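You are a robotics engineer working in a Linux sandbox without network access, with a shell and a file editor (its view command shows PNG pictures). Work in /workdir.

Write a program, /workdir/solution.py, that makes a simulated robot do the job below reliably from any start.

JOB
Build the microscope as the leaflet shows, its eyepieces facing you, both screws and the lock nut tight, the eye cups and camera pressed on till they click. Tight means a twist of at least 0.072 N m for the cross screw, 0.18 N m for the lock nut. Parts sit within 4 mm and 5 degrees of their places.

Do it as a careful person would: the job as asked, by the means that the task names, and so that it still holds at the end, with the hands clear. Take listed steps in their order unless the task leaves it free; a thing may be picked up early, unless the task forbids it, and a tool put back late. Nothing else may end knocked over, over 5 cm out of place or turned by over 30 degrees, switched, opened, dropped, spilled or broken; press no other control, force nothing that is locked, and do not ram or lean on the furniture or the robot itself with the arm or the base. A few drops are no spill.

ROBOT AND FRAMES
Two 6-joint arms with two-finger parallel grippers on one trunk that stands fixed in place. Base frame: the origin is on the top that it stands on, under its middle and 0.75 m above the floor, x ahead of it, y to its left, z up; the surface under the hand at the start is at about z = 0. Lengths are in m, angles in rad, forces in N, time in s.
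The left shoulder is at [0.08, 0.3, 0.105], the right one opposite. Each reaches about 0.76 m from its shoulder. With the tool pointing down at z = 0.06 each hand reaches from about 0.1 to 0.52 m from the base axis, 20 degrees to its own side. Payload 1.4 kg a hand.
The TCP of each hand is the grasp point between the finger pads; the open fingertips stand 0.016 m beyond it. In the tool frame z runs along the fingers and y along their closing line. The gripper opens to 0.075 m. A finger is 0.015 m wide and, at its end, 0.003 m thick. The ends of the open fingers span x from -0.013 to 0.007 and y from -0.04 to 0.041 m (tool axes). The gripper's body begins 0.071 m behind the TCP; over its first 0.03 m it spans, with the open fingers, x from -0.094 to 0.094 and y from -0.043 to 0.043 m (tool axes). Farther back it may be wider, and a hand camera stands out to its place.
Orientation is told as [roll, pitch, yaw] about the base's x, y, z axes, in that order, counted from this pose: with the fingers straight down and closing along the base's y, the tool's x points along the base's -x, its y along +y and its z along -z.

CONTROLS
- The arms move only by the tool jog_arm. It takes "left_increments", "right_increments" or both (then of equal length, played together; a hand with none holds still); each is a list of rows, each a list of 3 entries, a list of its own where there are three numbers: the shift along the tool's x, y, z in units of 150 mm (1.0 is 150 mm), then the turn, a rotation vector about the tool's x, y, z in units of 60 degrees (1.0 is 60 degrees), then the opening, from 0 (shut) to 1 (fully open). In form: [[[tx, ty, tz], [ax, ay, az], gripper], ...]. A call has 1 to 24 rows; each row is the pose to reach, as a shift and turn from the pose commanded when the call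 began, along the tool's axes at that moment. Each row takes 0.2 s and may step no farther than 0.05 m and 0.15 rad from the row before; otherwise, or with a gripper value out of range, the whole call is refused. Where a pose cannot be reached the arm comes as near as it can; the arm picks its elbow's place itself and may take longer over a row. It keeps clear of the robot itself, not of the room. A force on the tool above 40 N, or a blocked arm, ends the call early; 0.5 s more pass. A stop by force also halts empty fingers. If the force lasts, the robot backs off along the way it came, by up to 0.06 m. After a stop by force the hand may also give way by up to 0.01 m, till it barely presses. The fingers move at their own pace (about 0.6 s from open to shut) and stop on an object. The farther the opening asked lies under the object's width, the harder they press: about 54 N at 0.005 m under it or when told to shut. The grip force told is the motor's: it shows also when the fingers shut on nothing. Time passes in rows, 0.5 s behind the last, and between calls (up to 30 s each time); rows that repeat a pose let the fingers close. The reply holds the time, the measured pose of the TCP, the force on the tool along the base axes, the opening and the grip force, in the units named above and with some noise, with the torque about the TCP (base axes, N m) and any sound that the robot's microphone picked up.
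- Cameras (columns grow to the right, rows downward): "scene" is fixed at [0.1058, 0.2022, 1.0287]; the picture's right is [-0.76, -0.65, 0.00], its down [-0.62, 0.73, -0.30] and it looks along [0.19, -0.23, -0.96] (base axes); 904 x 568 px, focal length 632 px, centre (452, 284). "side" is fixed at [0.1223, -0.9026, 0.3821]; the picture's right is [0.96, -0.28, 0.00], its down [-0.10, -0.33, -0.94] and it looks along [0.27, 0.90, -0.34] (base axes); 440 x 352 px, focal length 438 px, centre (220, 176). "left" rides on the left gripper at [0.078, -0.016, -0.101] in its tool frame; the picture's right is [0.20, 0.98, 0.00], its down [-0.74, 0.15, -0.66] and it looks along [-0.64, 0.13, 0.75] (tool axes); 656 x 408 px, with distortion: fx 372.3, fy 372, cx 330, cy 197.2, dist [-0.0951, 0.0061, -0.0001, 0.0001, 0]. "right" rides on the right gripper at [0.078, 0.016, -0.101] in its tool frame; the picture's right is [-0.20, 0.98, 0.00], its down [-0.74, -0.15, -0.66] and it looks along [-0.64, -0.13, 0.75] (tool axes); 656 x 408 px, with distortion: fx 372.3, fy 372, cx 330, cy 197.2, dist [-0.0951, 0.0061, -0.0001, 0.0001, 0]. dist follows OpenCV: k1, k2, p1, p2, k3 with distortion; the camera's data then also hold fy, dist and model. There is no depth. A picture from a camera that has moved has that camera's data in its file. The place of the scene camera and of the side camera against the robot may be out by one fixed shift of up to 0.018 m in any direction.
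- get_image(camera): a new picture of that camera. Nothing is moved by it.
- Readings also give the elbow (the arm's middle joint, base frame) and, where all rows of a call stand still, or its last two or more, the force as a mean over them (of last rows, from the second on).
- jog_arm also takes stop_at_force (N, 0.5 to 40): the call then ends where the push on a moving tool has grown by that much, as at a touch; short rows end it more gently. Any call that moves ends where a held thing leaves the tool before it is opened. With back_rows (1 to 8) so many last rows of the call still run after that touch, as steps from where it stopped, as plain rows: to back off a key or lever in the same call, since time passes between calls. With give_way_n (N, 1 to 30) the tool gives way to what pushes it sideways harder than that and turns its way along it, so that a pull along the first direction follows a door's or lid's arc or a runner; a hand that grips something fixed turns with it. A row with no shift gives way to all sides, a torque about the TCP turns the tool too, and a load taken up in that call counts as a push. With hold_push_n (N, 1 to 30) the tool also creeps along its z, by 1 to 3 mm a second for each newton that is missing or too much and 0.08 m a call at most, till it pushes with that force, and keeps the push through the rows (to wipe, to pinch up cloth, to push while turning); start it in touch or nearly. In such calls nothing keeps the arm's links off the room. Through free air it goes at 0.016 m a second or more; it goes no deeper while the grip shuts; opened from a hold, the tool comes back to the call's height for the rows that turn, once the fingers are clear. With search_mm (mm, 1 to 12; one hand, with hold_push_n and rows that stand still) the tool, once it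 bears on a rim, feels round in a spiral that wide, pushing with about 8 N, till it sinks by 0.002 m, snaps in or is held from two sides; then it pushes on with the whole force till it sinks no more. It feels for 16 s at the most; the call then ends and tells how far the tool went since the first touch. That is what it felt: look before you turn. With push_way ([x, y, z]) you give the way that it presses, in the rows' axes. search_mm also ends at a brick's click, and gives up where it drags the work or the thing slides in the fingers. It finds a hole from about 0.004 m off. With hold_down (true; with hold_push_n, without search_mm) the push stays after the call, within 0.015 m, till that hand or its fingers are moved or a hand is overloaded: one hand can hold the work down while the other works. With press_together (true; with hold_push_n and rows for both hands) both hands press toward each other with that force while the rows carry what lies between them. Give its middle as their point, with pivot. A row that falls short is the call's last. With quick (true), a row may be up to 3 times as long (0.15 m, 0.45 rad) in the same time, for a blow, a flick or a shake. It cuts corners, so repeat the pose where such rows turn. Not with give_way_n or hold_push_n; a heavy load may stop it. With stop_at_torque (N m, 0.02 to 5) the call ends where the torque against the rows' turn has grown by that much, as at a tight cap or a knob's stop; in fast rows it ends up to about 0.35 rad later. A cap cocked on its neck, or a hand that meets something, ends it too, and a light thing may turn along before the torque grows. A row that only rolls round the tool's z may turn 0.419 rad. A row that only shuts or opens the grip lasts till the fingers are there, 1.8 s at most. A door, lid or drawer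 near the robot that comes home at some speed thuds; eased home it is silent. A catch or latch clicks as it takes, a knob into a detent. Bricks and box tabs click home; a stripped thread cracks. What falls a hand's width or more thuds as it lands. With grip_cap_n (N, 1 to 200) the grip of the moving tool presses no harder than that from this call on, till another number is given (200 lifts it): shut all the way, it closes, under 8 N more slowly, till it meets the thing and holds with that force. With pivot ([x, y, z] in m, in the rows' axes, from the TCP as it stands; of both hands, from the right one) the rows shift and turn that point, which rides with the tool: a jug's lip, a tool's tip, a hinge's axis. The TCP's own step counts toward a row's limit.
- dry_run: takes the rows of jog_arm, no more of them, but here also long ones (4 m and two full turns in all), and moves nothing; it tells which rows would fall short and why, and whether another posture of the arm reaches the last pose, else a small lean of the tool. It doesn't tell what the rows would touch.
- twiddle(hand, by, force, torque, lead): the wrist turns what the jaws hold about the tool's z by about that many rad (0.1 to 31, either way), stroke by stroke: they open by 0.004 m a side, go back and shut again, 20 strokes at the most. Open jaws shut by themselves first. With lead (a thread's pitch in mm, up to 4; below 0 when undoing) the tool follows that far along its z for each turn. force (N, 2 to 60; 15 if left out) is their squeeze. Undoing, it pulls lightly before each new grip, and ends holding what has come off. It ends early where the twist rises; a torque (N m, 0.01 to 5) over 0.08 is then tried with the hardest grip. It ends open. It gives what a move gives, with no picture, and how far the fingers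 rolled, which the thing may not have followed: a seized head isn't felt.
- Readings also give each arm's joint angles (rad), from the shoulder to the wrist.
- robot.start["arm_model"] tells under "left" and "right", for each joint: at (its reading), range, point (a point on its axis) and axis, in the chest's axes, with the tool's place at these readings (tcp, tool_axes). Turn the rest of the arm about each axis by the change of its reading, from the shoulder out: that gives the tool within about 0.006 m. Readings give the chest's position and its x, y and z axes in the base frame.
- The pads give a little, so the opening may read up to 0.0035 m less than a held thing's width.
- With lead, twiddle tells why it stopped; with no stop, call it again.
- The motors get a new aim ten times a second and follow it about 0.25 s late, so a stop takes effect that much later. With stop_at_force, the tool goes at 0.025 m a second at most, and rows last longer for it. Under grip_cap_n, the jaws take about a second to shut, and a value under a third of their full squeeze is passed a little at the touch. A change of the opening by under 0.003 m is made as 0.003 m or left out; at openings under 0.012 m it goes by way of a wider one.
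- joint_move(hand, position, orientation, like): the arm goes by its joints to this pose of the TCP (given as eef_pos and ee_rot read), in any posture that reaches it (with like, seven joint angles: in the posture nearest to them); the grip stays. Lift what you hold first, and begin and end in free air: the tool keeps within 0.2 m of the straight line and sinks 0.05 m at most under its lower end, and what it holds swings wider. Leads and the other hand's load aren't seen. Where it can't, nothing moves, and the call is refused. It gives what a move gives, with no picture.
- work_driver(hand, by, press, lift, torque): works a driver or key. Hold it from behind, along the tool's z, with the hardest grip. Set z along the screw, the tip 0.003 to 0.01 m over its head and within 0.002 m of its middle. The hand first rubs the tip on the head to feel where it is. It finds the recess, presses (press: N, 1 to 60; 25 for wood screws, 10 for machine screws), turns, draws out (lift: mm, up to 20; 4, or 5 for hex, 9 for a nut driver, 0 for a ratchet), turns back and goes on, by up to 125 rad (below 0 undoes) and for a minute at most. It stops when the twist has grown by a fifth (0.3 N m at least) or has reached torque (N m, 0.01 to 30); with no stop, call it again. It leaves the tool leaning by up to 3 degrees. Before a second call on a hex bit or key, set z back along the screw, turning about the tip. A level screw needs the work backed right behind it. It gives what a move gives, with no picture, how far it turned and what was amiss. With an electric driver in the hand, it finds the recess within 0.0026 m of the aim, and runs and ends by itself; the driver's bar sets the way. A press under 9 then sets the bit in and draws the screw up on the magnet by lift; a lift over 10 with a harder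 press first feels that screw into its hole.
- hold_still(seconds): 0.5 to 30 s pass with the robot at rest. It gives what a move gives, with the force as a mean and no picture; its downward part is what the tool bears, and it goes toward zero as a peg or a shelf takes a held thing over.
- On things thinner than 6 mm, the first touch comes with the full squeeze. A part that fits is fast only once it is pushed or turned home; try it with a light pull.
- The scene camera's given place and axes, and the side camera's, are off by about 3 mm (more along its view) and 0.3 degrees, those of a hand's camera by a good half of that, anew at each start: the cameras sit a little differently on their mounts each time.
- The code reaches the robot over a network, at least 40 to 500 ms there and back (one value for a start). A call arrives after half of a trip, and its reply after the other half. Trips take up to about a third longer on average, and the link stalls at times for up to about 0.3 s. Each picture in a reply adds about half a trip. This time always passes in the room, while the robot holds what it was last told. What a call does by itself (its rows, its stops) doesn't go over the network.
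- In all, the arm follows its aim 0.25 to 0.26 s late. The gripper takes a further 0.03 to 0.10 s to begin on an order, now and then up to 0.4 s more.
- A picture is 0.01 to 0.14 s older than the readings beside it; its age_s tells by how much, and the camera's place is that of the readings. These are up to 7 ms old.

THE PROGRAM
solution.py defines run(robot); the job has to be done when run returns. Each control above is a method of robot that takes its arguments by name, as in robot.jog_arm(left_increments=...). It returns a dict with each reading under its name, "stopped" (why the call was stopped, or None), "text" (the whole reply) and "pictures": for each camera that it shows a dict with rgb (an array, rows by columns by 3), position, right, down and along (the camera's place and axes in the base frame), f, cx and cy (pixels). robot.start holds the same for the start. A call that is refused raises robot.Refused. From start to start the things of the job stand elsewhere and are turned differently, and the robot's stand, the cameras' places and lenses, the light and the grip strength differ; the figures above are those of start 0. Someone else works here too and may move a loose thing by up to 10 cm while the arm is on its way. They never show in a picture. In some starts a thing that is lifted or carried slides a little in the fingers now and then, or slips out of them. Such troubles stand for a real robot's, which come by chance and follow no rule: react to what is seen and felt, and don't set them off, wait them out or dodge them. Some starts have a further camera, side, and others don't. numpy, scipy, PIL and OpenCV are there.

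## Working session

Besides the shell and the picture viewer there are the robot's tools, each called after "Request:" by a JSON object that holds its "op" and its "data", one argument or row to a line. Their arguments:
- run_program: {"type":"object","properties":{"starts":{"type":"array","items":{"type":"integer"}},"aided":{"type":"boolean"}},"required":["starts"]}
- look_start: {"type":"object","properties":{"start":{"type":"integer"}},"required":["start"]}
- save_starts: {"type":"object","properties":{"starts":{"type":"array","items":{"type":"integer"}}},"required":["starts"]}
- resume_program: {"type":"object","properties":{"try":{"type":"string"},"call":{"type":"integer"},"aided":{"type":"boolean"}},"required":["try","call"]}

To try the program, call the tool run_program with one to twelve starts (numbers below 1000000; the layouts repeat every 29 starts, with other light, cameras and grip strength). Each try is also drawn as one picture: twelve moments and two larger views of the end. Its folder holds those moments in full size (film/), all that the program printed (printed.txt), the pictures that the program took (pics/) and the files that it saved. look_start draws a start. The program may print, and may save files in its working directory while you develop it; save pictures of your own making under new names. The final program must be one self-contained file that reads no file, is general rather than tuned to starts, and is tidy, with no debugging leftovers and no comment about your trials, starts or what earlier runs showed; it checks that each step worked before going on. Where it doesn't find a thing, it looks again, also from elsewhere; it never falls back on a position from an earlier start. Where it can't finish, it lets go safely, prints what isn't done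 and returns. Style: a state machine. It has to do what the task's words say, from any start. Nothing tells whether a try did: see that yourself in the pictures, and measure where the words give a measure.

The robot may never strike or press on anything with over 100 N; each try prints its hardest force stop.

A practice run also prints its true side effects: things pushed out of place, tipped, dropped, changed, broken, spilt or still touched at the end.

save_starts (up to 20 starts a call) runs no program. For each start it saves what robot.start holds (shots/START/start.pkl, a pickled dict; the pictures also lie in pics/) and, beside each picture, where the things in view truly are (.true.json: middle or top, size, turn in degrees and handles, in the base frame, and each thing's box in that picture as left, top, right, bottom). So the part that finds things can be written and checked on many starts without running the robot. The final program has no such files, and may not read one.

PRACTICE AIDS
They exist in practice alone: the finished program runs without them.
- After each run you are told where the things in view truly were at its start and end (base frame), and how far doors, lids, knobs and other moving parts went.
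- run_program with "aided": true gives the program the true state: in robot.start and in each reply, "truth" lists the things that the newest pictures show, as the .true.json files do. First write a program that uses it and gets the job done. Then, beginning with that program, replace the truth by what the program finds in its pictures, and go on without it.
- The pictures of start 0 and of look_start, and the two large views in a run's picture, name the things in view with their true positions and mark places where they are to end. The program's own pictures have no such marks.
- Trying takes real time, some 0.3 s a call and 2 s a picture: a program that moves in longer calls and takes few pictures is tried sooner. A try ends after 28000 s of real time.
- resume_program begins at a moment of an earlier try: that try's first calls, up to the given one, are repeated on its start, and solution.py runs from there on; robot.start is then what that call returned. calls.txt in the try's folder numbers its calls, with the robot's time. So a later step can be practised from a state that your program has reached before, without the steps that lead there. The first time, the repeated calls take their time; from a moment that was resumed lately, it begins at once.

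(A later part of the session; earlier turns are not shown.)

```bash
cd /workdir; cat src/c_parts.py
```

```text
from b_shape import *
# ---------------------------------------------------------------------------------------------
# The kit. Each part stands on its z = 0; its front is toward -y.

UP = np.array([0.0, 0, 1])
DOWN = np.diag([-1.0, 1, -1, 1])
LEANS = (0, 10, 20, 27, 33, 39, 45, 51, 57, 64, 72)
SIDES, ENDS, ROUND = (90, -90), (0, 180), range(0, 360, 30)


class Grip:
    """The tool's pose in a part's frame, and the width between the pads. They shut on a soft part only by squash.

    axis is the frame of the pinched piece, where that is round. Fingers that come askew turn the part into the grip squared.
    Shut fingers don't hold the part but draw it along by pull."""

    def __init__(self, T, width, cost, lean, spot, squash, axis):
        self.T, self.width, self.cost, self.lean, self.spot, self.squash, self.axis = T, width, cost, lean, spot, squash, axis
        self.squared = self.pull = None

    @property
    def held(self):
        return self.squared or self

    def shifted(self, T, **changes):
        grip = copy.copy(self)
        vars(grip).update(changes, T=T)
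        return grip


def pinch(point, headings, width, cost=0.0, spots=((-1, 6),), leans=LEANS, frame=np.eye(4), squash=0.0):
    """Grips that close on a point of a part. A heading is the way the fingers lean; they close across it.

    A spot is the place (x, z) on the pads, in the tool frame, that meets the point."""
    return [Grip(frame @ mm(*point) @ rz(heading * DEG) @ ry(-lean * DEG) @ DOWN @ rz(flip) @ mm(-x, 0, -z),
                 width * MM, cost + 0.01 * z, lean, np.array([x, 0, z]) * MM, squash * MM, frame @ mm(*point) if headings is ROUND else None)
            for heading in headings for lean in leans for flip in (0, math.pi) for x, z in spots]


def toppled(solids, tilt, azimuth):
    """The pose of a body that lies on the table with this direction of its own pointing up."""
    T = ry(-tilt * DEG) @ rz(-azimuth * DEG)
    return shift(0, 0, -min(apply(T, solid.skin(1.5 * MM))[:, 2].min() for solid in solids)) @ T


class Kind:
    """A kind of thing: its shape, how many turns leave it alike (0: all), its mass and its grips.

    rest is how it is laid out and falls are the other ways in which it can come to lie.
    gap is how near the fingers may come to other things when they take it."""

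    def __init__(self, name, solids, folds, mass=0.0, grips=(), step=1.5, rest=np.eye(4), falls=(), gap=0.8, blur=0.35):
        self.name, self.shape, self.folds, self.mass, self.gap = name, Shape(solids, step, blur), folds, mass, gap * MM
        self.grips, self.rests, self.colour = list(grips), [rest] + [toppled(solids, *fall) for fall in falls], solids[0].colour
        self.colours = [2 * solid.colour + side for solid in solids[:2] for side in (0, 1)]
        self.turns = [rz(2 * math.pi * k / (folds or 24)) for k in range(folds or 24)]
        self.skin = np.vstack([solid.skin(6 * self.shape.step) for solid in solids])
        self.sizes = np.array([0.12 if self.colour in (STEEL, PINE) else 0.55, 2.0]) * self.shape.radius

    def has_heading(self, T):
        """Whether it makes a difference how a part in this pose is turned on the table."""
        return self.folds or abs(T[2, 2]) < 0.9

    def lowest(self, T):
        return apply(T, self.skin)[:, 2].min()

    def laid(self, rest, place, yaw):
        """The pose of a part that rests with its middle over a place."""
        T = rz(yaw) @ rest
        return shift(*(place - apply(T, self.shape.centre))[:2], 0) @ T


def dots(z, d, x, y=0):
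    """A pair of dark holes in a face."""
    return [Solid(BLACK, (z - 1, z + 0.05), d=d, at=(s * x, y), weight=3, ends=(1,)) for s in (1, -1)]


def sleeve(colour, height):
    return Solid(colour, (0, height), box=(36, 32), hole=(24.5, 20.5), bevel=0.6)


TIPS = ((0, 12), (4, 12.5), (-3, 12.5))
CORNERS_OF_PADS = ((0, 13), (4, 13.5), (-3, 13.5))
ON_SIDE, ON_FACE, ON_HEAD = (90, 0), (90, 90), (180, 0)
LYING = mm(0, 0, 2.5) @ ry(83.5 * DEG)
OCULAR = mm(0, -43.5, 52) @ rx(45 * DEG)

BASE = Kind("base", [
    Solid(WHITE, (2.7, 18), box=(160, 200), corner=10.5, bevel=1.1),
    Solid(WHITE, (18, 21), d=69.5, bore=60.4, at=(0, -30), weight=0.5),
    Solid(WHITE, (18, 21), box=(91, 47), hole=(84.4, 40.3), at=(0, 60), weight=0.5), *dots(18, 4.2, 32, 60),
    *(Solid(GREY, (18, 28.8), d=5, at=(x, -6), bevel=1) for x in (46, -46))], 1, 1.0, step=2.5)
DISC = Kind("stage disc", [Solid(BLACK, (0, 7), d=60, bevel=0.5), Solid(BLACK, (3.1, 6.5), d=60.1, ends=(-1,))], 0, 0.03,
            pinch((0, 0, 4), [0], 60, spots=((0, 13.7), (4, 14), (-3, 14))))
CLIP = Kind("stage clip", [
    Solid(STEEL, (0, 17), d=12, bevel=0.4), Solid(BLACK, (16, 17.05), d=4.8, weight=2, ends=(1,)),
    Solid(STEEL, (7.4, 8.2), box=(29, 8.1), at=(19.5, 0), ends=(1,))], 1, 0.01,
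    pinch((0, 0, 11), ENDS, 12, spots=((0, 9),)) + pinch((0, 0, 14), ROUND, 12, 0.3, TIPS[:1])
    + pinch((25, 0, 7.8), ENDS, 8.1, 1.5, TIPS[:1]), step=1)
COLUMN = Kind("column", [
    Solid(STEEL, (0, 8), box=(84, 40), bevel=0.3, ends=(1,)), Solid(STEEL, (8, 165.5), box=(24, 20), bevel=0.4),
    Solid(STEEL, (165.5, 178.6), d=7.5, bevel=0.8), *dots(8, 5.2, 32)], 2, 0.4,
    [g for z, cost in ((150, 1.2), (115, 0.9), (80, 0.2), (50, 0))
     for g in pinch((0, 0, z), [0], 20, cost) + pinch((0, 0, z), [90], 24, cost)], step=2, falls=[(93.6, 90), (100.8, 0)])
SCREW = Kind("screw", [Solid(STEEL, (0, 15), d=5, bevel=0.6), Solid(STEEL, (15, 18.9), d=8.6, bevel=0.9)], 0, 0.004,
             pinch((0, 0, 16.7), [0], 8.6, spots=CORNERS_OF_PADS, leans=LEANS + (83.5, 95, 105, 115, 125, 135))
             + pinch((9.4, 0, 3.2), [90], 19, 2.0, ((0, 13.8), (5, 14.2), (-4, 14.2)), frame=inv(LYING)),
             step=0.8, rest=LYING, gap=-0.3, blur=0.9)
LONG = Kind("long spacer", [sleeve(BLACK, 70)], 2, 0.06,
            [g for ahead in (0, -8) for g in pinch((ahead, 0, 60), [0], 32) + pinch((0, ahead, 60), [90], 36)], falls=[ON_SIDE, ON_FACE])
LAMP = Kind("ring lamp", [
    sleeve(GREY, 20), Solid(GREY, (0, 13.5), box=(22, 32), at=(0, -31.5), bevel=0.5),
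    Solid(GREY, (0, 16), d=90, bore=56, at=(0, -90), bevel=0.5),
    Solid(YELLOW, (15, 16.1), d=78, bore=68, at=(0, -90), weight=0.6)], 1, 0.15,
    [g for y in (-4, -10) for g in pinch((0, y, 13), SIDES, 36, spots=((0, 9),), leans=LEANS + (16, 24))]
    + [g for x in (36.5, -36.5) for g in pinch((x, -90, 10), SIDES, 17, 1.0, ((0, 10),))]
    + pinch((0, -126.5, 10), ENDS, 17, 1.5, ((0, 10),)), step=2)
SHORT = Kind("short spacer", [sleeve(RED, 20)], 2, 0.02,
             [g for ahead in (0, -8) for point, heading, width in (((ahead, 0, 13), 0, 32), ((0, ahead, 13), 90, 36))
              for g in pinch(point, [heading], width, spots=((-1, 9),))], falls=[ON_SIDE, ON_FACE])
FOCUS = Kind("focus arm", [
    sleeve(WHITE, 50), Solid(WHITE, (0, 46), box=(38, 39), at=(0, -36.7), bevel=3),
    Solid(WHITE, (0, 15.8), d=64, bore=51, at=(0, -90), bevel=0.5),
    *(Solid(BLACK, (18.8, 33), d=32.4, frame=mm(0, -36.8, 24.3) @ ry(a * DEG), bevel=1) for a in SIDES)], 1, 0.25,
    pinch((0, -37, 27), SIDES, 66, spots=((-1, 4),)) + pinch((0, -2, 38), SIDES, 36, 0.2), falls=[(90, -90), (174.3, 90)])
NUT = Kind("lock nut", [Solid(BLACK, (0, 17), d=32.3, bevel=1)], 0, 0.02, pinch((0, 0, 9), [0], 32, spots=((0, 11),)), falls=[ON_SIDE])
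BARREL = Kind("zoom barrel", [
    Solid(BLACK, (0, 43.7), d=49.3, bevel=1), Solid(WHITE, (43.7, 56), d=58.3, bevel=0.5),
    Solid(BLACK, (56, 74.2), d=58.6, bevel=0.3), Solid(WHITE, (74.2, 91.5), d=58.3, bevel=2),
    Solid(STEEL, (91.5, 101.8), d=35.8, bevel=1), Solid(LENS, (101, 101.9), d=23.7, ends=(1,))], 0, 0.3,
    pinch((0, 0, 78), [0], 58), falls=[ON_SIDE])
HEAD = Kind("binocular head", [
    Solid(WHITE, (0, 37.8), box=(56.5, 52.5), at=(0, 6.5), bevel=2), Solid(STEEL, (37.8, 47.7), d=20, at=(0, 14.5), bevel=1),
    Solid(WHITE, (-48, -28), box=(92, 27), frame=OCULAR, bevel=2), Solid(WHITE, (0, 18), box=(56.4, 20), at=(0, -23.5), bevel=1),
    *(Solid(BLACK, (-28, 0), d=28.2, bore=23.6, at=(x, 0), frame=OCULAR, bevel=0.3) for x in (31, -31))], 1, 0.25,
    pinch((0, 18, 27), SIDES, 56) + pinch((0, 14.5, 43.5), ROUND, 20, 0.5, TIPS[:1])
    + [g for x in (31, -31) for g in pinch((x, 0, -14), ROUND, 28.2, 2.5, leans=(0, 20, 39, 57, 75, 90), frame=OCULAR)],
    falls=[(90, -90), (64.6, 90), (166.2, -90)])
EYEPIECE = Kind("eyepiece", [
    Solid(STEEL, (0, 20), d=23, bevel=0.6), Solid(BLACK, (20, 44.3), d=27.6, bevel=1.2),
    Solid(YELLOW, (25.2, 27.8), d=27.9, weight=0.5), Solid(LENS, (43, 44.5), d=18, ends=(1,))], 0, 0.03,
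    pinch((0, 0, 34), [0], 27.6), falls=[ON_SIDE, ON_HEAD])
CUP = Kind("eye cup", [Solid(BLUE, (0, 16), d=34, bore=27.7, bevel=1), Solid(BLUE, (10, 12), d=28.6, bore=19.6)], 0, 0.01,
           pinch((0, 0, 9), [0], 34, spots=((0, 10),), squash=2.7), falls=[ON_SIDE, ON_HEAD], blur=0.6)
TUBE = Kind("camera tube", [Solid(STEEL, (0, 33.7), d=30, bevel=1), Solid(BLACK, (33.7, 41), d=21.6, bevel=1)], 0, 0.04,
            pinch((0, 0, 23), [0], 30), falls=[ON_SIDE, ON_HEAD])
CAMERA = Kind("camera", [
    Solid(BLUE, (8, 44.5), box=(40.6, 40.6), bevel=2), Solid(BLACK, (0, 8), d=30, bevel=0.5),
    Solid(BLACK, (43, 44.6), box=(15.8, 5.7), weight=2, ends=(1,))], 2, 0.05,
    pinch((0, 0, 30), (0, 90), 40) + pinch((0, 0, 36), (0, 90), 40, 0.1, leans=(51, 57, 61)), falls=[ON_SIDE, ON_HEAD])

BLOCK = Kind("wooden block", [Solid(PINE, (0, 11.3), box=(64, 24), bevel=0.4), *dots(11.3, 4.9, 18)], 2)
LEAFLET = Kind("leaflet", [Solid(PAPER, (0, 297), box=(2, 420), frame=ry(30 * DEG)),
                           Solid(PAPER, (0, 1.5), box=(150, 420), at=(80, 0), weight=0)], 1, step=6)
POLE = Solid(BLACK, (0, 900), d=50)
STAND = Shape([Solid(BLACK, (0, 40), d=120), POLE], 50)
ARM_FOOT = Shape([Solid(BLACK, (0, 22), box=(80, 204)), Solid(BLACK, (0, 150), d=110)], 50)
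FOOT_ZONE = Shape([Solid(BLACK, (0, 58), box=(66, 202)), Solid(BLACK, (0, 116), d=126)], 50)


class Thread:
    """A thread's travel in its turns, the twist that shows it is tight, the squeeze, and the fingertips' height on its head."""

    TURNS = 6

    def __init__(self, travel, twist, squeeze, over):
        self.travel, self.twist, self.squeeze, self.over = travel * MM, twist, squeeze, over * MM

    def advance(self, angle):
        """How far the head goes down when the hand swings by an angle, of which the pads lose a little."""
        return self.travel * max(angle - 1 * DEG, 0) / (2 * math.pi * self.TURNS)


class Step:
    """A part's place on another one, how deep it goes into or over it, and how far short the hand may let go.

    A part that spins is free to turn in its seat. One with a tilt goes in edge first."""

    def __init__(self, name, kind, carrier, seat, depth, short=0.0, thread=None, clicks=False, spins=False, tilt=0.0):
        self.name, self.kind, self.carrier, self.seat, self.tilt = name, kind, carrier, seat, tilt * DEG
        self.depth, self.short, self.thread, self.clicks, self.spins = depth * MM, short * MM, thread, clicks, spins
        self.highest = thread.travel + 4 * MM if thread else 3.5 * MM if clicks else 2.2 * MM
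        self.play = spread(0.25 * MM, np.array([0.3, 0.3, 4 if spins else 0.7 if kind.folds else 0.1]))

    def offset(self, thing):
        """How far a thing on the carrier is off its place."""
        return min((twist(inv(self.seat @ turn) @ thing.local) for turn in self.kind.turns), key=lambda x: abs(x[5]))

    def place(self, thing, carrier):
        """Takes a part to lie about as it does when it is let go in its seat."""
        A = adjoint(pose(thing.shape.centre))
        doubt = A @ spread(1.5 * MM, np.array([2, 2, 3 if self.kind.folds else 0.1])) @ A.T
        thing.reset(carrier, self.seat @ shift(0, 0, self.thread.travel if self.thread else 0), doubt)
        thing.known, thing.play = True, self.play

    def is_home(self, thing):
        offset = self.offset(thing)
        return offset[2] < self.highest and norm(offset[:2]) < 3 * MM and norm(offset[3:5]) < (12 if self.thread else 4) * DEG

    def seat_in_belief(self, thing):
        """Takes a part to sit as it should. One that spins keeps the heading that was seen."""
        heading, doubt = 0.0, self.play.copy()
        if self.spins:
            heading, doubt[5, 5] = self.offset(thing)[5], thing.doubt(thing.parent)[5, 5]
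        thing.reset(thing.parent, self.seat @ rz(heading), doubt)


SWING = math.atan2(24, 46)
STEPS = [
    Step("stage disc", DISC, "base", mm(0, -30, 18), 3, 2.3, tilt=4),
    Step("left clip", CLIP, "base", mm(-46, -6, 18) @ rz(-SWING), 11, spins=True),
    Step("right clip", CLIP, "base", mm(46, -6, 18) @ rz(math.pi + SWING), 11, spins=True),
    Step("column", COLUMN, "base", mm(0, 60, 18), 3),
    Step("left screw", SCREW, "base", mm(-32, 60, 11), 15, 7.5, Thread(5, 0.08, 55, -1.6)),
    Step("right screw", SCREW, "base", mm(32, 60, 11), 15, 7.5, Thread(5, 0.08, 55, -1.6)),
    Step("long spacer", LONG, "column", mm(0, 0, 8), 157.5),
    Step("ring lamp", LAMP, "column", mm(0, 0, 78), 87.5),
    Step("short spacer", SHORT, "column", mm(0, 0, 98), 67.5),
    Step("focus arm", FOCUS, "column", mm(0, 0, 118), 47.5),
    Step("lock nut", NUT, "column", mm(0, 0, 168), 10.6, 9, Thread(9, 0.2, 25, 4)),
    Step("zoom barrel", BARREL, "focus arm", mm(0, -90, -28), 44),
    Step("binocular head", HEAD, "zoom barrel", mm(0, 0, 91.7), 10, spins=True),
    Step("left eyepiece", EYEPIECE, "binocular head", OCULAR @ mm(-31, 0, -20), 20),
    Step("right eyepiece", EYEPIECE, "binocular head", OCULAR @ mm(31, 0, -20), 20),
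    Step("left eye cup", CUP, "binocular head", OCULAR @ mm(-31, 0, 16), 8, clicks=True),
    Step("right eye cup", CUP, "binocular head", OCULAR @ mm(31, 0, 16), 8, clicks=True),
    Step("camera tube", TUBE, "binocular head", mm(0, 14.5, 37.8), 10),
    Step("camera", CAMERA, "binocular head", mm(0, 14.5, 71.5), 7.5, clicks=True, spins=True),
]
```

```bash
cd /workdir; cat src/l_fit.py
```

```text
from k_hands import *
# ---------------------------------------------------------------------------------------------
# Fitting a held part into or over its seat.


class Fitting:
    ASIDE = np.array([(0, 0), (0, 0), (0.9, 0), (-0.9, 0), (0, 0.9), (0, -0.9), (0, 0)]) * MM

    def __init__(self, hands, step, carrier, stance):
        self.hands, self.world, self.step, self.carrier, self.stance = hands, hands.world, step, carrier, stance
        self.arm = hands.arms[stance.hand]
        self.thing, self.view = self.arm.held, None
        self.seat = step.seat @ min(step.kind.turns, key=lambda turn: norm(carrier.T @ step.seat @ turn - stance.T))

    @property
    def axis(self):
        return (self.carrier.T @ self.seat)[:3, 2]

    def goal(self, height, aside=(0, 0)):
        return self.carrier.T @ self.seat @ shift(*aside, height) @ ry(self.step.tilt) @ inv(self.thing.local)

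    def offset(self):
        return twist(inv(self.carrier.T @ self.seat) @ self.thing.T)

    def look(self):
        """Near its seat, a part's shadow may be taken for it."""
        self.view = self.hands.look_at_load(self.arm, True)

    def slipped(self):
        slip = twist(self.thing.local @ self.stance.grip.T)
        return norm(slip[:3]) > (3 * MM if self.stance.grip.squash else 7 * MM) or abs(slip[4]) > 12 * DEG

    def look_in_touch(self):
        """The wrist bends under a load, and the part may slide in the fingers."""
        tool = self.arm.tool
        tool.loosen(40 * tool.wobble())
        self.thing.loosen(loosely(self.thing.shape, 0.4 * MM, 0.7))
        self.carrier.loosen(self.carrier.play / 2)
        self.look()
        tool.loosen(40 * tool.wobble())

    def is_below(self, height):
        """Whether the part is seen to be in line with its seat and lower than a height."""
        self.look_in_touch()
        offset = self.offset()
        note("seen", offset - [0, 0, self.step.depth, 0, 0, 0], self.arm.force, height * 1000)
        unseen = self.view.lacks(self.carrier, 0.35) and self.view.support(self.carrier) < SEEN
        strayed = self.carrier.spins and (unseen or offset[2] < -4 * MM)
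        return offset[2] < height and norm(offset[:2]) < 4 * MM and not strayed

    def insert(self):
        arm, step = self.arm, self.step
        self.world.clicked = self.world.thudded = False
        arm.travel(arm.joints_for(self.goal(step.depth + HOVER)))
        view = self.hands.look_at_load(arm)
        note("load", self.thing.kind.name, view.quality.get(self.thing, 0.0), twist(self.thing.local @ self.stance.grip.T))
        if not view.lacks(self.thing, 0.3) and not self.slipped():
            arm.settle(self.goal(step.depth + HOVER), 2 * MM, self.thing.local[:3, 3], self.axis)
            if step.tilt:
                return self.dip()
            free = arm.force
            for attempt, aside in enumerate(self.ASIDE):
                self.hover(aside)
                if (arm.force - free) @ self.axis > 11:
                    break
                if self.enter(attempt) and self.slide():
                    return
                self.back_off(9 * MM)
                if self.slipped():
                    break
            self.back_off(HOVER)
        if self.slipped():
            raise Trouble("the %s has slid in the fingers" % step.name)
        self.world.refused.append((arm.hand, arm.tool.q))
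        raise Trouble("the %s does not go in" % step.name)

    def back_off(self, height):
        self.arm.glide([pose(self.axis * max(self.step.depth + height - self.offset()[2], height / 2)) @ self.arm.tool.T], 4 * MM)
        self.look_in_touch()

    def hover(self, aside):
        arm, depth = self.arm, self.step.depth
        arm.glide([self.goal(depth + 5 * MM, aside)], 4 * MM)
        for k in range(3):
            self.look()
            if k and norm(self.offset()[:2] - aside) < 0.45 * MM:
                break
            arm.settle(self.goal(depth + 2.7 * MM, aside), 0.3 * MM, self.thing.local[:3, 3], self.axis)
        note("hover", self.offset(), np.sqrt(np.diag(self.thing.doubt(self.carrier))), arm.force)

    def dip(self):
        """Dips the low edge of a flat part into its seat and pushes it against the seat's wall, which centres it."""
        self.hover(np.array([-2.5, 0]) * MM)
        self.arm.keep_aim(self.arm.tool.T)
        self.arm.glide([self.goal(self.step.depth + z * MM, (x * MM, 0)) for x, z in ((-2.5, -0.3), (0, -1.3), (3, -2.5))], 1 * MM)
        self.look_in_touch()
        note("dipped", self.offset(), self.arm.force)

    def enter(self, attempt):
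        """Brings the part's end into the seat. A part that stops on the rim is moved round on it, unless the seat would spin."""
        arm, step = self.arm, self.step
        way = min(step.depth - step.short, 5 * MM)
        arm.keep_aim(arm.tool.T)
        arm.glide([pose(self.axis * (step.depth - way - 2 * MM - self.offset()[2])) @ arm.tool.T], 1.5 * MM)
        note("probe", self.offset() - [0, 0, step.depth, 0, 0, 0], arm.force)
        height = step.depth - 0.55 * way
        if self.is_below(height):
            return True
        if self.carrier.spins and self.axis[2] < 0.9 or self.stance.grip.squash:
            return False
        self.wiggle(2 * MM)
        if self.is_below(height):
            return True
        if self.stance.grip.T[2, 3] < 45 * MM and step.depth > 10.5 * MM or attempt > 4:
            self.feel_round(3)
            return self.is_below(height)
        return False

    def wiggle(self, radius):
        """Moves the part round in small circles under the light push that it has."""
        arm, (x, y) = self.arm, (self.carrier.T @ self.seat)[:3, :2].T
        turns = [(radius * min(k / 6, 1, (19 - k) / 2), k * math.pi / 4) for k in range(1, 20)]
        arm.play([pose(r * (x * math.cos(a) + y * math.sin(a))) @ arm.aim for r, a in turns])
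        note("wiggled")

    def feel_round(self, millimetres):
        arm = self.arm
        arm.play([arm.aim] * 2, hold_push_n=6, push_way=(arm.aim[:3, :3].T @ -self.axis).tolist(), search_mm=millimetres)
        arm.aim = arm.told

    def slide(self):
        """Takes the part the rest of the way, and tells whether it got there."""
        arm, step = self.arm, self.step
        if step.depth > 0.03:
            return self.run_down()
        if self.offset()[2] > step.short + 8 * MM:
            arm.glide([self.goal(step.short + 5 * MM)], 3 * MM)
            if not self.is_below(step.short + 9 * MM):
                return False
        arm.glide([self.goal(step.short - 2 * MM)], 3 * MM)
        return self.is_below(step.short + (2.5 if not step.clicks else 3.4 if self.axis[2] < 0.9 else 5) * MM)

    def run_down(self):
        """A long seat guides the part by itself. A part that binds on the way is rocked free."""
        arm, binds = self.arm, 0
        while binds < 3:
            height = self.offset()[2]
            way = min(0.03, height - 8 * MM) if height > 0.018 else height + 2 * MM
            arm.glide([pose(-self.axis * way) @ arm.tool.T], 6 * MM if height > 0.018 else 3 * MM)
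            self.look_in_touch()
            note("slid", self.offset(), arm.force)
            if self.offset()[2] < 2.5 * MM:
                return True
            if self.offset()[2] > height - way / 2:
                if height > self.step.depth - 0.015:
                    return False
                binds += 1
                self.rock()
        return self.offset()[2] < min(0.045, self.step.depth - 0.02)

    def rock(self):
        """Lets the part's axis run round a narrow cone, under the push that it has."""
        arm, (x, y) = self.arm, (self.carrier.T @ self.seat)[:3, :2].T
        turns = [2.5 * DEG * min(k / 3, 1, (13 - k) / 2) * (x * math.cos(k * math.pi / 4) + y * math.sin(k * math.pi / 4)) for k in range(1, 14)]
        arm.play([about(apply(self.thing.T, (0, 0, 0.01)), nudge(np.r_[0, 0, 0, turn])) @ arm.aim for turn in turns])
        self.look_in_touch()
        note("rocked", self.offset(), arm.force)

    def straighten(self):
        """Turns a part that is in its seat to the right heading."""
        for _ in range(3):
            place = apply(self.thing.T, (0, 0, 0))
            self.arm.glide([about(place, nudge(np.r_[0, 0, 0, -self.axis * self.offset()[5]])) @ self.arm.tool.T], 2 * MM)
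            self.arm.keep_aim(self.arm.tool.T)
            self.look_in_touch()
            note("straightened", self.offset(), self.arm.force)
            if abs(self.offset()[5]) < 1 * DEG:
                break

    def let_go(self):
        """A part that spins would be turned by a wrist that springs back, so the hand first eases off."""
        arm, step = self.arm, self.step
        if step.spins:
            arm.glide([pose(self.axis * 0.5 * MM) @ arm.tool.T])
        self.hands.release(arm, self.stance, self.carrier)
        step.place(self.thing, self.carrier)
        self.hands.withdraw(arm, self.stance)


class Pressing:
    """Presses a part that sits on the head home with the fingertips."""

    OPENING, HEIGHT, FORCES = 26 * MM, 22 * MM, (5, 9, 13, 17, 21, 25, 29)

    def __init__(self, hands, step, thing):
        self.hands, self.step, self.thing, self.astray = hands, step, thing, False
        planner = Planner(hands.world, thing)
        stances = [s for s in planner.in_place() if planner.strain(s.hand, s.T @ shift(0, 0, self.HEIGHT) @ self.touching(s)) < math.inf]
        if not stances:
            raise Stuck("no hand has room to press the %s" % step.name)
        stance = min(stances, key=lambda s: s.cost + 10 * max(0.05 - self.room(s), 0) + 2 * abs((s.T @ s.grip.T)[:3, 2] @ thing.parent.T[:3, 0]))
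        note("pressing", desc(stance), self.room(stance))
        self.arm = hands.use(stance.hand)
        thing.relabel(stance.T)
        self.touch = self.touching(stance)

    def touching(self, stance):
        """The tool's pose against the part when the fingertips lie on its top."""
        corners = apply(stance.grip.T, TIP_CORNERS)
        tip = np.average(corners, 0, np.exp(-corners[:, 2] / MM))
        return pose(UP * self.thing.shape.high[2] - tip) @ stance.grip.T

    def room(self, stance):
        """How far the command stays from the joints' limits in a firm push."""
        tool = self.hands.world.tools[stance.hand]
        q = tool.rough_joints(stance.T @ shift(0, 0, 0.015) @ stance.grip.T)
        return -1.0 if q is None else joint_room(q + tool.leading(q, FINGERTIP, -24 * stance.T[:3, 2]))

    def goal(self, height):
        return self.thing.T @ shift(0, 0, height) @ self.touch

    def look(self):
        tool, head = self.arm.tool, self.thing.parent
        tool.loosen(40 * tool.wobble())
        head.loosen(head.play / 2)
        self.astray = self.hands.look(self.arm.hand).lacks(self.thing, 0.3)

    def run(self):
        """The fingertips creep ahead under the push, so each new try starts farther back."""
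        arm, creep = self.arm, np.zeros(3)
        arm.travel(arm.joints_for(self.goal(self.HEIGHT)), self.OPENING)
        for _ in range(3):
            aside = -creep * min(1, 11 * MM / (norm(creep) + 1e-9))
            for height, tolerance in ((12 * MM, 1.5 * MM), (4 * MM, 0.7 * MM)):
                self.hands.look(arm.hand)
                arm.glide([pose(aside) @ self.goal(height)], 5 * MM)
                arm.settle(pose(aside) @ self.goal(height), tolerance, FINGERTIP, self.thing.T[:3, 2])
            creep = self.push(aside) - aside
            if self.hands.world.clicked or self.astray or norm(creep) < 6 * MM:
                break
        arm.glide([self.goal(self.HEIGHT)])

    def push(self, aside):
        """Pushes harder and harder till the click is heard, and tells where on the part the fingertips were then.

        The push aims at the head's axis, or the head would spin."""
        arm, world = self.arm, self.hands.world
        start, axis, place = pose(aside) @ self.goal(-1 * MM), self.thing.T[:3, 2], self.thing.T[:3, 3]
        inward = unit((self.thing.parent.T[:3, 3] - apply(start, FINGERTIP)) * (1, 1, 0))
        way, against, pushes = inward * norm(axis[:2]) - UP * axis[2], np.zeros(3), []
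        for force in self.FORCES:
            pushes += [arm.command(pose(against) @ start, way * (force - less)) for less in (4, 2, 0)]
            going = arm.play(pushes[-3:] + pushes[-1:] * 2)
            self.look()
            drift, spot = self.thing.T[:3, 3] - place, apply(arm.tool.T - self.goal(0), FINGERTIP)
            drift, spot = (v - axis * (axis @ v) for v in (drift, spot))
            against -= 0.7 * drift
            note("pressed", force, self.step.offset(self.thing), drift * 1000, spot * 1000, arm.force)
            if world.clicked or self.astray or not going or max(norm(drift), norm(spot)) > 10 * MM:
                break
        arm.play(pushes[::-2] + [arm.command(pose(axis * height) @ start) for height in (0, 4 * MM, 10 * MM, 15 * MM)])
        return spot
```

```bash
cd /workdir; cat src/k_hands.py
```

```text
from j_arm import *
# ---------------------------------------------------------------------------------------------
# Looking, picking and putting.

POSTURES = [rz(heading * DEG) @ ry(-lean * DEG) @ DOWN @ rz(roll * DEG)
            for heading in range(0, 360, 20) for lean in (0, 15, 30, 45) for roll in (0, 45, -45, 90, -90, 135, -135, 180)
            if lean or not roll]
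LOOKOUTS = np.array([(0.5, 0.3), (0.2, 0.3), (0.18, 0.1), (0.45, 0.1), (0.47, -0.12), (0.17, -0.1), (0.18, -0.29), (0.48, -0.3)])


class Hands:
    def __init__(self, robot):
        self.robot, self.world = robot, World(robot.start)
        self.arms = {hand: Arm(robot, self.world, hand) for hand in HANDS}

    def look(self, camera, steady=None):
        reply = self.robot.get_image(camera=camera)
        data = reply["pictures"][camera]
        self.world.listen(reply)
        if camera in self.arms:
            self.arms[camera].read_picture(data)
        view = self.world.follow(self.world.view(data, camera), steady)
        for thing in self.world.built():
            if thing.spins and view.lacks(thing):
                self.world.seek(view, thing, [thing.local @ rz(a * DEG) for a in (-6, 6, -14, 14, -24, 24, -36, 36)], thing.spin())
        return view

    def look_at_load(self, arm, steady=False):
        """Looks at the held thing, which may have slid or swung between the pads. A soft one is out of shape and never matches well."""
        thing, spot, soft = arm.held, arm.grasp.spot, arm.grasp.squash > 0
        view, size = self.look(arm.hand, thing if steady or soft else None), min(thing.shape.radius, 0.035)
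        if view.quality.get(thing, 1.0) < (0.33 if soft else SEEN if steady else 0.55) and thing.kind is not SCREW:
            down, A = -arm.tool.T[2, :3] * (1, 0, 1), adjoint(inv(thing.local) @ pose(spot))
            above = thing.shape.high[2] - apply(inv(thing.local), spot)[2] if view.lacks(thing, 0.35) else 0.0
            poses = [about(spot, ry(angle * DEG)) @ pose(down * drop) @ thing.local
                     for drop in np.arange(0, max(0.6 * size, above), size / 4) for angle in (0, -12, 12, -24, 24)]
            self.world.seek(view, thing, poses, A @ spread(np.array([0.12 * size, 0.5 * MM, 0.12 * size]), np.array([3, 5, 3])) @ A.T)
        return view

    def park(self, hand):
        arm = self.arms[hand]
        if np.abs(arm.tool.q - PARK[hand]).max() > 0.1:
            arm.travel(PARK[hand], FULL, self.world.unknown_height())

    def park_both(self):
        for hand in sorted(HANDS, key=lambda hand: -norm(self.arms[hand].tool.q - PARK[hand])):
            self.park(hand)

    def use(self, hand):
        self.park(OTHER[hand])
        return self.arms[hand]

    def viewpoint(self, hand, point, distances, wish, floor=0.0):
        """Joints at which the hand's camera looks at a point. wish gives a cost for the line of sight."""
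        tool, options = self.world.tools[hand], []
        space = Space(self.world, hand, self.world.obstacles(), True, floor)
        ray = MOUNT[hand][:3, :3] @ unit(np.array([0, -0.18, 1]))
        for k, distance in enumerate(distances):
            for R in POSTURES:
                T = pose(point) @ R @ pose(-MOUNT[hand][:3, 3] - ray * distance)
                q = tool.rough_joints(T) if T[2, 3] > floor + 0.03 else None
                if joint_room(q) > 0.1 and not self.world.refuses(hand, q):
                    options.append((wish(R[:3, :3] @ ray) + 0.15 * norm(q - tool.q) + 0.2 * k, len(options), q, (T @ MOUNT[hand])[:3, 3]))
        ranked = sorted((cost + 2 * self.world.screened(point, eye), k, q) for cost, k, q, eye in sorted(options)[:300])
        return next((q for _, _, q in ranked if all(min(space.gaps(q, width)) > 0.02 for width in (FULL, 0.02))), None)

    def inspect(self, point, wish, hand="right", distances=(0.17, 0.21, 0.26)):
        """Looks at a point from near by with a hand's camera."""
        q = self.viewpoint(hand, point, distances, wish)
        if q is not None:
            self.use(hand).travel(q, FULL)
        return self.look(hand)

    def search(self, camera, thorough=False):
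        search = Search(self.world, self.look(camera))
        search.run(thorough)
        return search.strangers

    def search_at(self, point, distance, slant=(0, 0), thorough=False):
        """Searches round a point of the table with a hand's camera. Gives the places of what it can't name."""
        floor, sight = self.world.unknown_height(), unit(np.r_[slant, -1.0])
        for hand in HANDS if point[1] < 0.08 else HANDS[::-1]:
            q = self.viewpoint(hand, np.r_[point[:2], 0], distance + np.arange(4) * 0.05, lambda ray: angle_between(ray, sight), floor)
            if q is not None:
                self.use(hand).travel(q, FULL, floor)
                return self.search(hand, thorough)
        return []

    def survey(self):
        """Looks over the whole table."""
        for camera in ("scene", *HANDS):
            search = Search(self.world, self.world.follow(self.world.view(self.robot.start["pictures"][camera], camera)))
            search.run()
        for hand, arm in self.arms.items():
            arm.play(joint_rows(hand, arm.tool.q, arm.tool.q - (0, 0.4, 0, 0, 0, 0)))
            self.park(hand)
        self.search("scene")
        self.find([self.world.base], np.array([0.35, -0.3]))
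        self.look_round()

    def look_round(self):
        for point in self.lookouts():
            self.search_at(point, 0.3)
        self.find(self.world.things[:-3], self.world.base.T[:2, 3])

    def lookouts(self):
        base = self.world.base
        return np.clip(LOOKOUTS + (0, base.T[1, 3] if base.known else -0.25), -0.75, 0.6)

    def find(self, things, near):
        """Searches round a place, then wherever something unnamed lies, from new sides till the things are found."""
        for distance, slant in ((0.26, (0, 0)), (0.2, (0.5, -0.4)), (0.24, (0.3, 0.7))):
            if all(thing.known for thing in things):
                return
            strangers, seen = self.search_at(near, distance, slant, True), [near]
            if not all(thing.known for thing in things):
                self.park_both()
                strangers += self.search("scene", True) + [thing.T[:3, 3] for thing in self.world.doubtful()]
            while not all(thing.known for thing in things):
                places = [(norm(p[:2] - near) + cost, p[:2]) for group, cost in ((strangers, 0), (self.lookouts(), 0.3)) for p in group
                          if min(norm(p[:2] - other) for other in seen) > 0.07 and -0.02 < p[0] < 0.7 and self.world.may_hold(p)]
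                if not places:
                    break
                seen.append(min(places, key=lambda place: place[0])[1])
                strangers += self.search_at(seen[-1], distance, slant, True)

    def forget(self, thing):
        """Takes a thing to be somewhere on the table near where it was. A hand that had it opens."""
        arm = next((arm for arm in self.arms.values() if arm.held is thing), None)
        thing.attach(None)
        thing.fallen = True
        self.world.doubt_in(thing)
        if arm:
            arm.tool.load = 0.0
            arm.grip(min(arm.holding + 7 * MM, FULL))

    def examine(self, thing, step, skipped=0):
        """Looks at a fitted part till it has been seen well, first from where the hand is unless that is skipped. Tells how well.

        The height of a shallow part shows only from the side."""
        middle, carrier, best = apply(thing.T, thing.shape.centre), thing.parent, 0.0
        hand = max(HANDS, key=lambda hand: norm(self.arms[hand].tool.q - PARK[hand]))
        for other in (thing, carrier):
            other.loosen(other.spin() / 4)
        wishes = (None, lambda ray: abs(ray[2] + (0.7 if step.spins else 0.3)), lambda ray: abs(ray[2] + 0.8) + abs(ray[1] - 0.4),
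                  lambda ray: abs(ray[2] + 0.5) + abs(ray[1] + 0.6))
        for k, wish in list(enumerate(wishes))[skipped:]:
            view = self.inspect(middle, wish) if wish else self.look(hand)
            if k and carrier.spins and not view.shows(thing) and not view.shows(carrier):
                self.world.seek(view, carrier, [carrier.local @ rz(angle * DEG) for angle in range(0, 360, 10)], carrier.spin())
            if k and not view.shows(thing):
                poses = [step.seat @ shift(0, 0, z) @ rz(angle * DEG) for z in np.arange(0, step.depth + 5 * MM, 8 * MM)
                         for angle in (range(0, 360 // thing.kind.folds, 12) if step.spins else (0,))]
                self.world.seek(view, thing, poses, thing.nudged())
            best = max(best, view.quality.get(thing, 0.0), view.support(thing))
            note("result", view.quality.get(thing), view.amount.get(thing), step.offset(thing), np.sqrt(np.diag(thing.doubt(thing.parent))))
            if (view.shows(thing) or view.support(thing) > SEEN) and (k or step.depth > 5 * MM):
                break
        if best < (0.55 if self.world.thudded else 0.42):
            raise Lost(thing)
        return best

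    def finds_in_seat(self, thing, step, carrier):
        """Whether a part that was lost over its seat has dropped into it."""
        step.place(thing, carrier)
        with contextlib.suppress(Lost):
            if self.examine(thing, step, 1) > 0.6:
                return True
        self.forget(thing)
        return False

    def finds_on_table(self, thing, step, carrier):
        """Whether a part that was believed to be in its seat turns up on the table. If not, it is still taken to be seated."""
        self.forget(thing)
        self.find([thing], thing.T[:2, 3])
        if not thing.known:
            step.place(thing, carrier)
        return thing.parent is None

    def vouches(self, view, thing):
        """Whether a near view shows a thing where it is believed to be. A screw or a fallen part is easily mistaken, so it is checked anew."""
        if (thing.kind is SCREW or len(thing.rests) > 1) and thing.loose and thing in view.quality:
            search = Search(self.world, view)
            if search.maps is not None:
                (search.review if thing.kind is SCREW else search.review_rest)(thing)
        return thing.known and view.shows(thing)

    def finds_in_place(self, thing):
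        """Looks from near by whether a loose thing lies where it is believed to."""
        hand = "right" if thing.T[1, 3] < 0.08 else "left"
        return self.vouches(self.inspect(apply(thing.T, thing.shape.centre), lambda ray: 2 * ray[2], hand), thing)

    def pick(self, thing, stance):
        arm = self.seize(thing, stance)
        arm.tool.load = thing.kind.mass
        if thing.kind.lowest(thing.T) < 0.01:
            self.world.table.vacate(thing)
        arm.glide([pose(thing.rise) @ arm.tool.T], 5 * MM)

    def draw_in(self, thing, stance):
        """Draws a ring toward the arm with the shut fingertips."""
        arm, pull = self.reach_for(thing, stance), stance.grip.pull
        T = shift(0, 0, -1.5 * MM) @ arm.tool.T
        arm.glide([T, pose(pull) @ T], 3 * MM)
        thing.put(pose(0.7 * pull) @ thing.T, 6 * MM, 0.1)
        self.withdraw(arm, stance)
        self.forget(thing)
        self.find([thing], thing.T[:2, 3])

    def reach_for(self, thing, stance):
        """Brings the fingers to a thing. One that the coming hand sees badly is first checked from above."""
        arm, grip, middle = self.use(stance.hand), stance.grip.T, apply(stance.T, thing.shape.centre)
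        thing.relabel(min((thing.T @ turn for turn in thing.kind.turns), key=lambda T: norm(T - stance.T)))

        def goal(back):
            return pose(stance.way * back) @ thing.T @ grip

        def check_place():
            if np.linalg.norm(apply(thing.T, thing.kind.skin) - apply(stance.T, thing.kind.skin), axis=1).max() > 8 * MM:
                raise Trouble("the %s has moved" % thing.kind.name)

        def seen(checked):
            view = self.look(arm.hand, thing if checked else None)
            found = view.quality.get(thing, 1.0) > 0.2 if checked else self.vouches(view, thing)
            check_place()
            return found

        def reach(back, tolerance):
            arm.settle(goal(back), tolerance)
            if norm((goal(back) - arm.tool.T)[:3, 3]) > tolerance + 3 * MM:
                self.world.refused.append((arm.hand, arm.joints_for(goal(0))))
                arm.glide([goal(stance.standoff)])
                raise Trouble("the hand does not come to the %s" % thing.kind.name)

        screened = self.world.screened(middle, (goal(stance.standoff) @ MOUNT[arm.hand])[:3, 3])
        grazing = unit((goal(0) @ MOUNT[arm.hand])[:3, 3] - middle)[2] < 0.45
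        for checked in (True,) if grazing or screened else (False, True):
            if checked and not self.vouches(self.inspect(middle, lambda ray: 2 * ray[2], arm.hand), thing):
                raise Lost(thing)
            check_place()
            arm.travel(arm.joints_for(goal(stance.standoff)), stance.opening)
            if seen(checked) or screened:
                break
            if checked or not thing.known:
                raise Lost(thing)
        reach(stance.standoff, 2 * MM)
        arm.glide([goal(14 * MM)])
        seen(True)
        reach(14 * MM, 1 * MM)
        arm.glide([goal(0)], 5 * MM)
        reach(0, 0.7 * MM)
        return arm

    def seize(self, thing, stance):
        arm = self.reach_for(thing, stance)
        width = arm.grip(stance.grip.squash and stance.grip.width - stance.grip.squash, 200)
        note("grip", thing.kind.name, width, twist(inv(thing.T @ stance.grip.T) @ arm.tool.T))
        if abs(width - stance.grip.width + 1.3 * MM) > min(3.5 * MM, 0.16 * stance.grip.width):
            arm.grip(stance.opening)
            self.withdraw(arm, stance)
            raise Lost(thing)
        self.clasp(arm, thing, stance.grip)
        return arm

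    def clasp(self, arm, thing, grip):
        """Takes in that the closing fingers have centred the thing and squared it to themselves."""
        thing.attach(arm.tool)
        thing.local, grip = thing.local @ grip.T @ inv(grip.held.T), grip.held
        A = adjoint(inv(thing.local))
        thing.loosen(A @ spread(np.array([0.3, 3, 0.3]) * MM, np.array([2, 0.5, 2])) @ A.T)
        axes = np.eye(6)[[1, 3, 5]]
        arm.tool.measure(thing, axes @ twist(thing.local @ grip.T), np.diag([0.3 * MM, 0.5 * DEG, 0.5 * DEG]) ** 2, axes)
        arm.grasp, arm.holding, arm.balks = grip, arm.tool.width, 0

    def release(self, arm, stance, parent):
        thing = arm.held
        thing.attach(parent)
        arm.tool.load = 0.0
        arm.grip(stance.opening)
        return thing

    def withdraw(self, arm, stance):
        T = arm.tool.T
        arm.glide([pose(stance.way * 8 * MM) @ T], 4 * MM)
        arm.glide([pose(stance.way * stance.standoff) @ T])

    def put(self, stance):
        """Sets the held thing down on the table. If it stops short at place after place, it hangs lower than was believed."""
        arm = self.arms[stance.hand]
        thing = arm.held

        def goal(height):
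            return pose(UP * height) @ stance.T @ inv(thing.local)

        arm.travel(arm.joints_for(goal(HOVER)))
        self.look_at_load(arm)
        note("load", thing.kind.name, twist(thing.local @ stance.grip.T))
        arm.settle(goal(HOVER), 2 * MM)
        arm.glide([goal(4 * MM), goal(-1.5 * MM)], 4 * MM)
        note("put", thing.kind.name, twist(inv(stance.T) @ thing.T))
        miss = apply(thing.T - stance.T, thing.shape.centre)
        if miss[2] > (4 + 3 * arm.balks) * MM or norm(miss[:2]) > 12 * MM:
            arm.balks += 1
            self.world.table.shun(apply(stance.T, thing.shape.centre))
            arm.glide([pose(UP * HOVER) @ arm.tool.T], 5 * MM)
            raise Trouble("the %s does not come down on the table" % thing.kind.name)
        self.release(arm, stance, None)
        thing.put(shift(*(thing.T - stance.T)[:2, 3], 0) @ stance.T, 1.5 * MM, 2)
        self.withdraw(arm, stance)
        self.look(arm.hand)

    def put_away(self, arm, pick):
        """Sets the held thing down, as it now lies in the fingers, on a free spot near where it came from."""
        hold = copy.copy(pick)
        hold.grip = arm.grasp.shifted(inv(arm.held.local))
        for method, stance in ((Planner, hold), (TightPlanner, hold), (TightPlanner, pick)):
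            planner = method(self.world, arm.held)
            errand = planner.transfer([stance], planner.spots(pick.T[:3, 3]))
            if errand:
                return self.put(errand.goal)
        if arm.held.kind.lowest(pick.T) > 0.01:
            raise Stuck("there is no place to put the %s down" % arm.held.kind.name)
        return self.put(pick)

    def lower_and_open(self):
        """The last resort: a held thing is lowered till it rests on something, and let go."""
        for arm in self.arms.values():
            if arm.held:
                arm.glide([shift(0, 0, -arm.held.kind.lowest(arm.held.T)) @ arm.tool.T], 5 * MM, stop_at_force=10)
                self.forget(arm.held)
```

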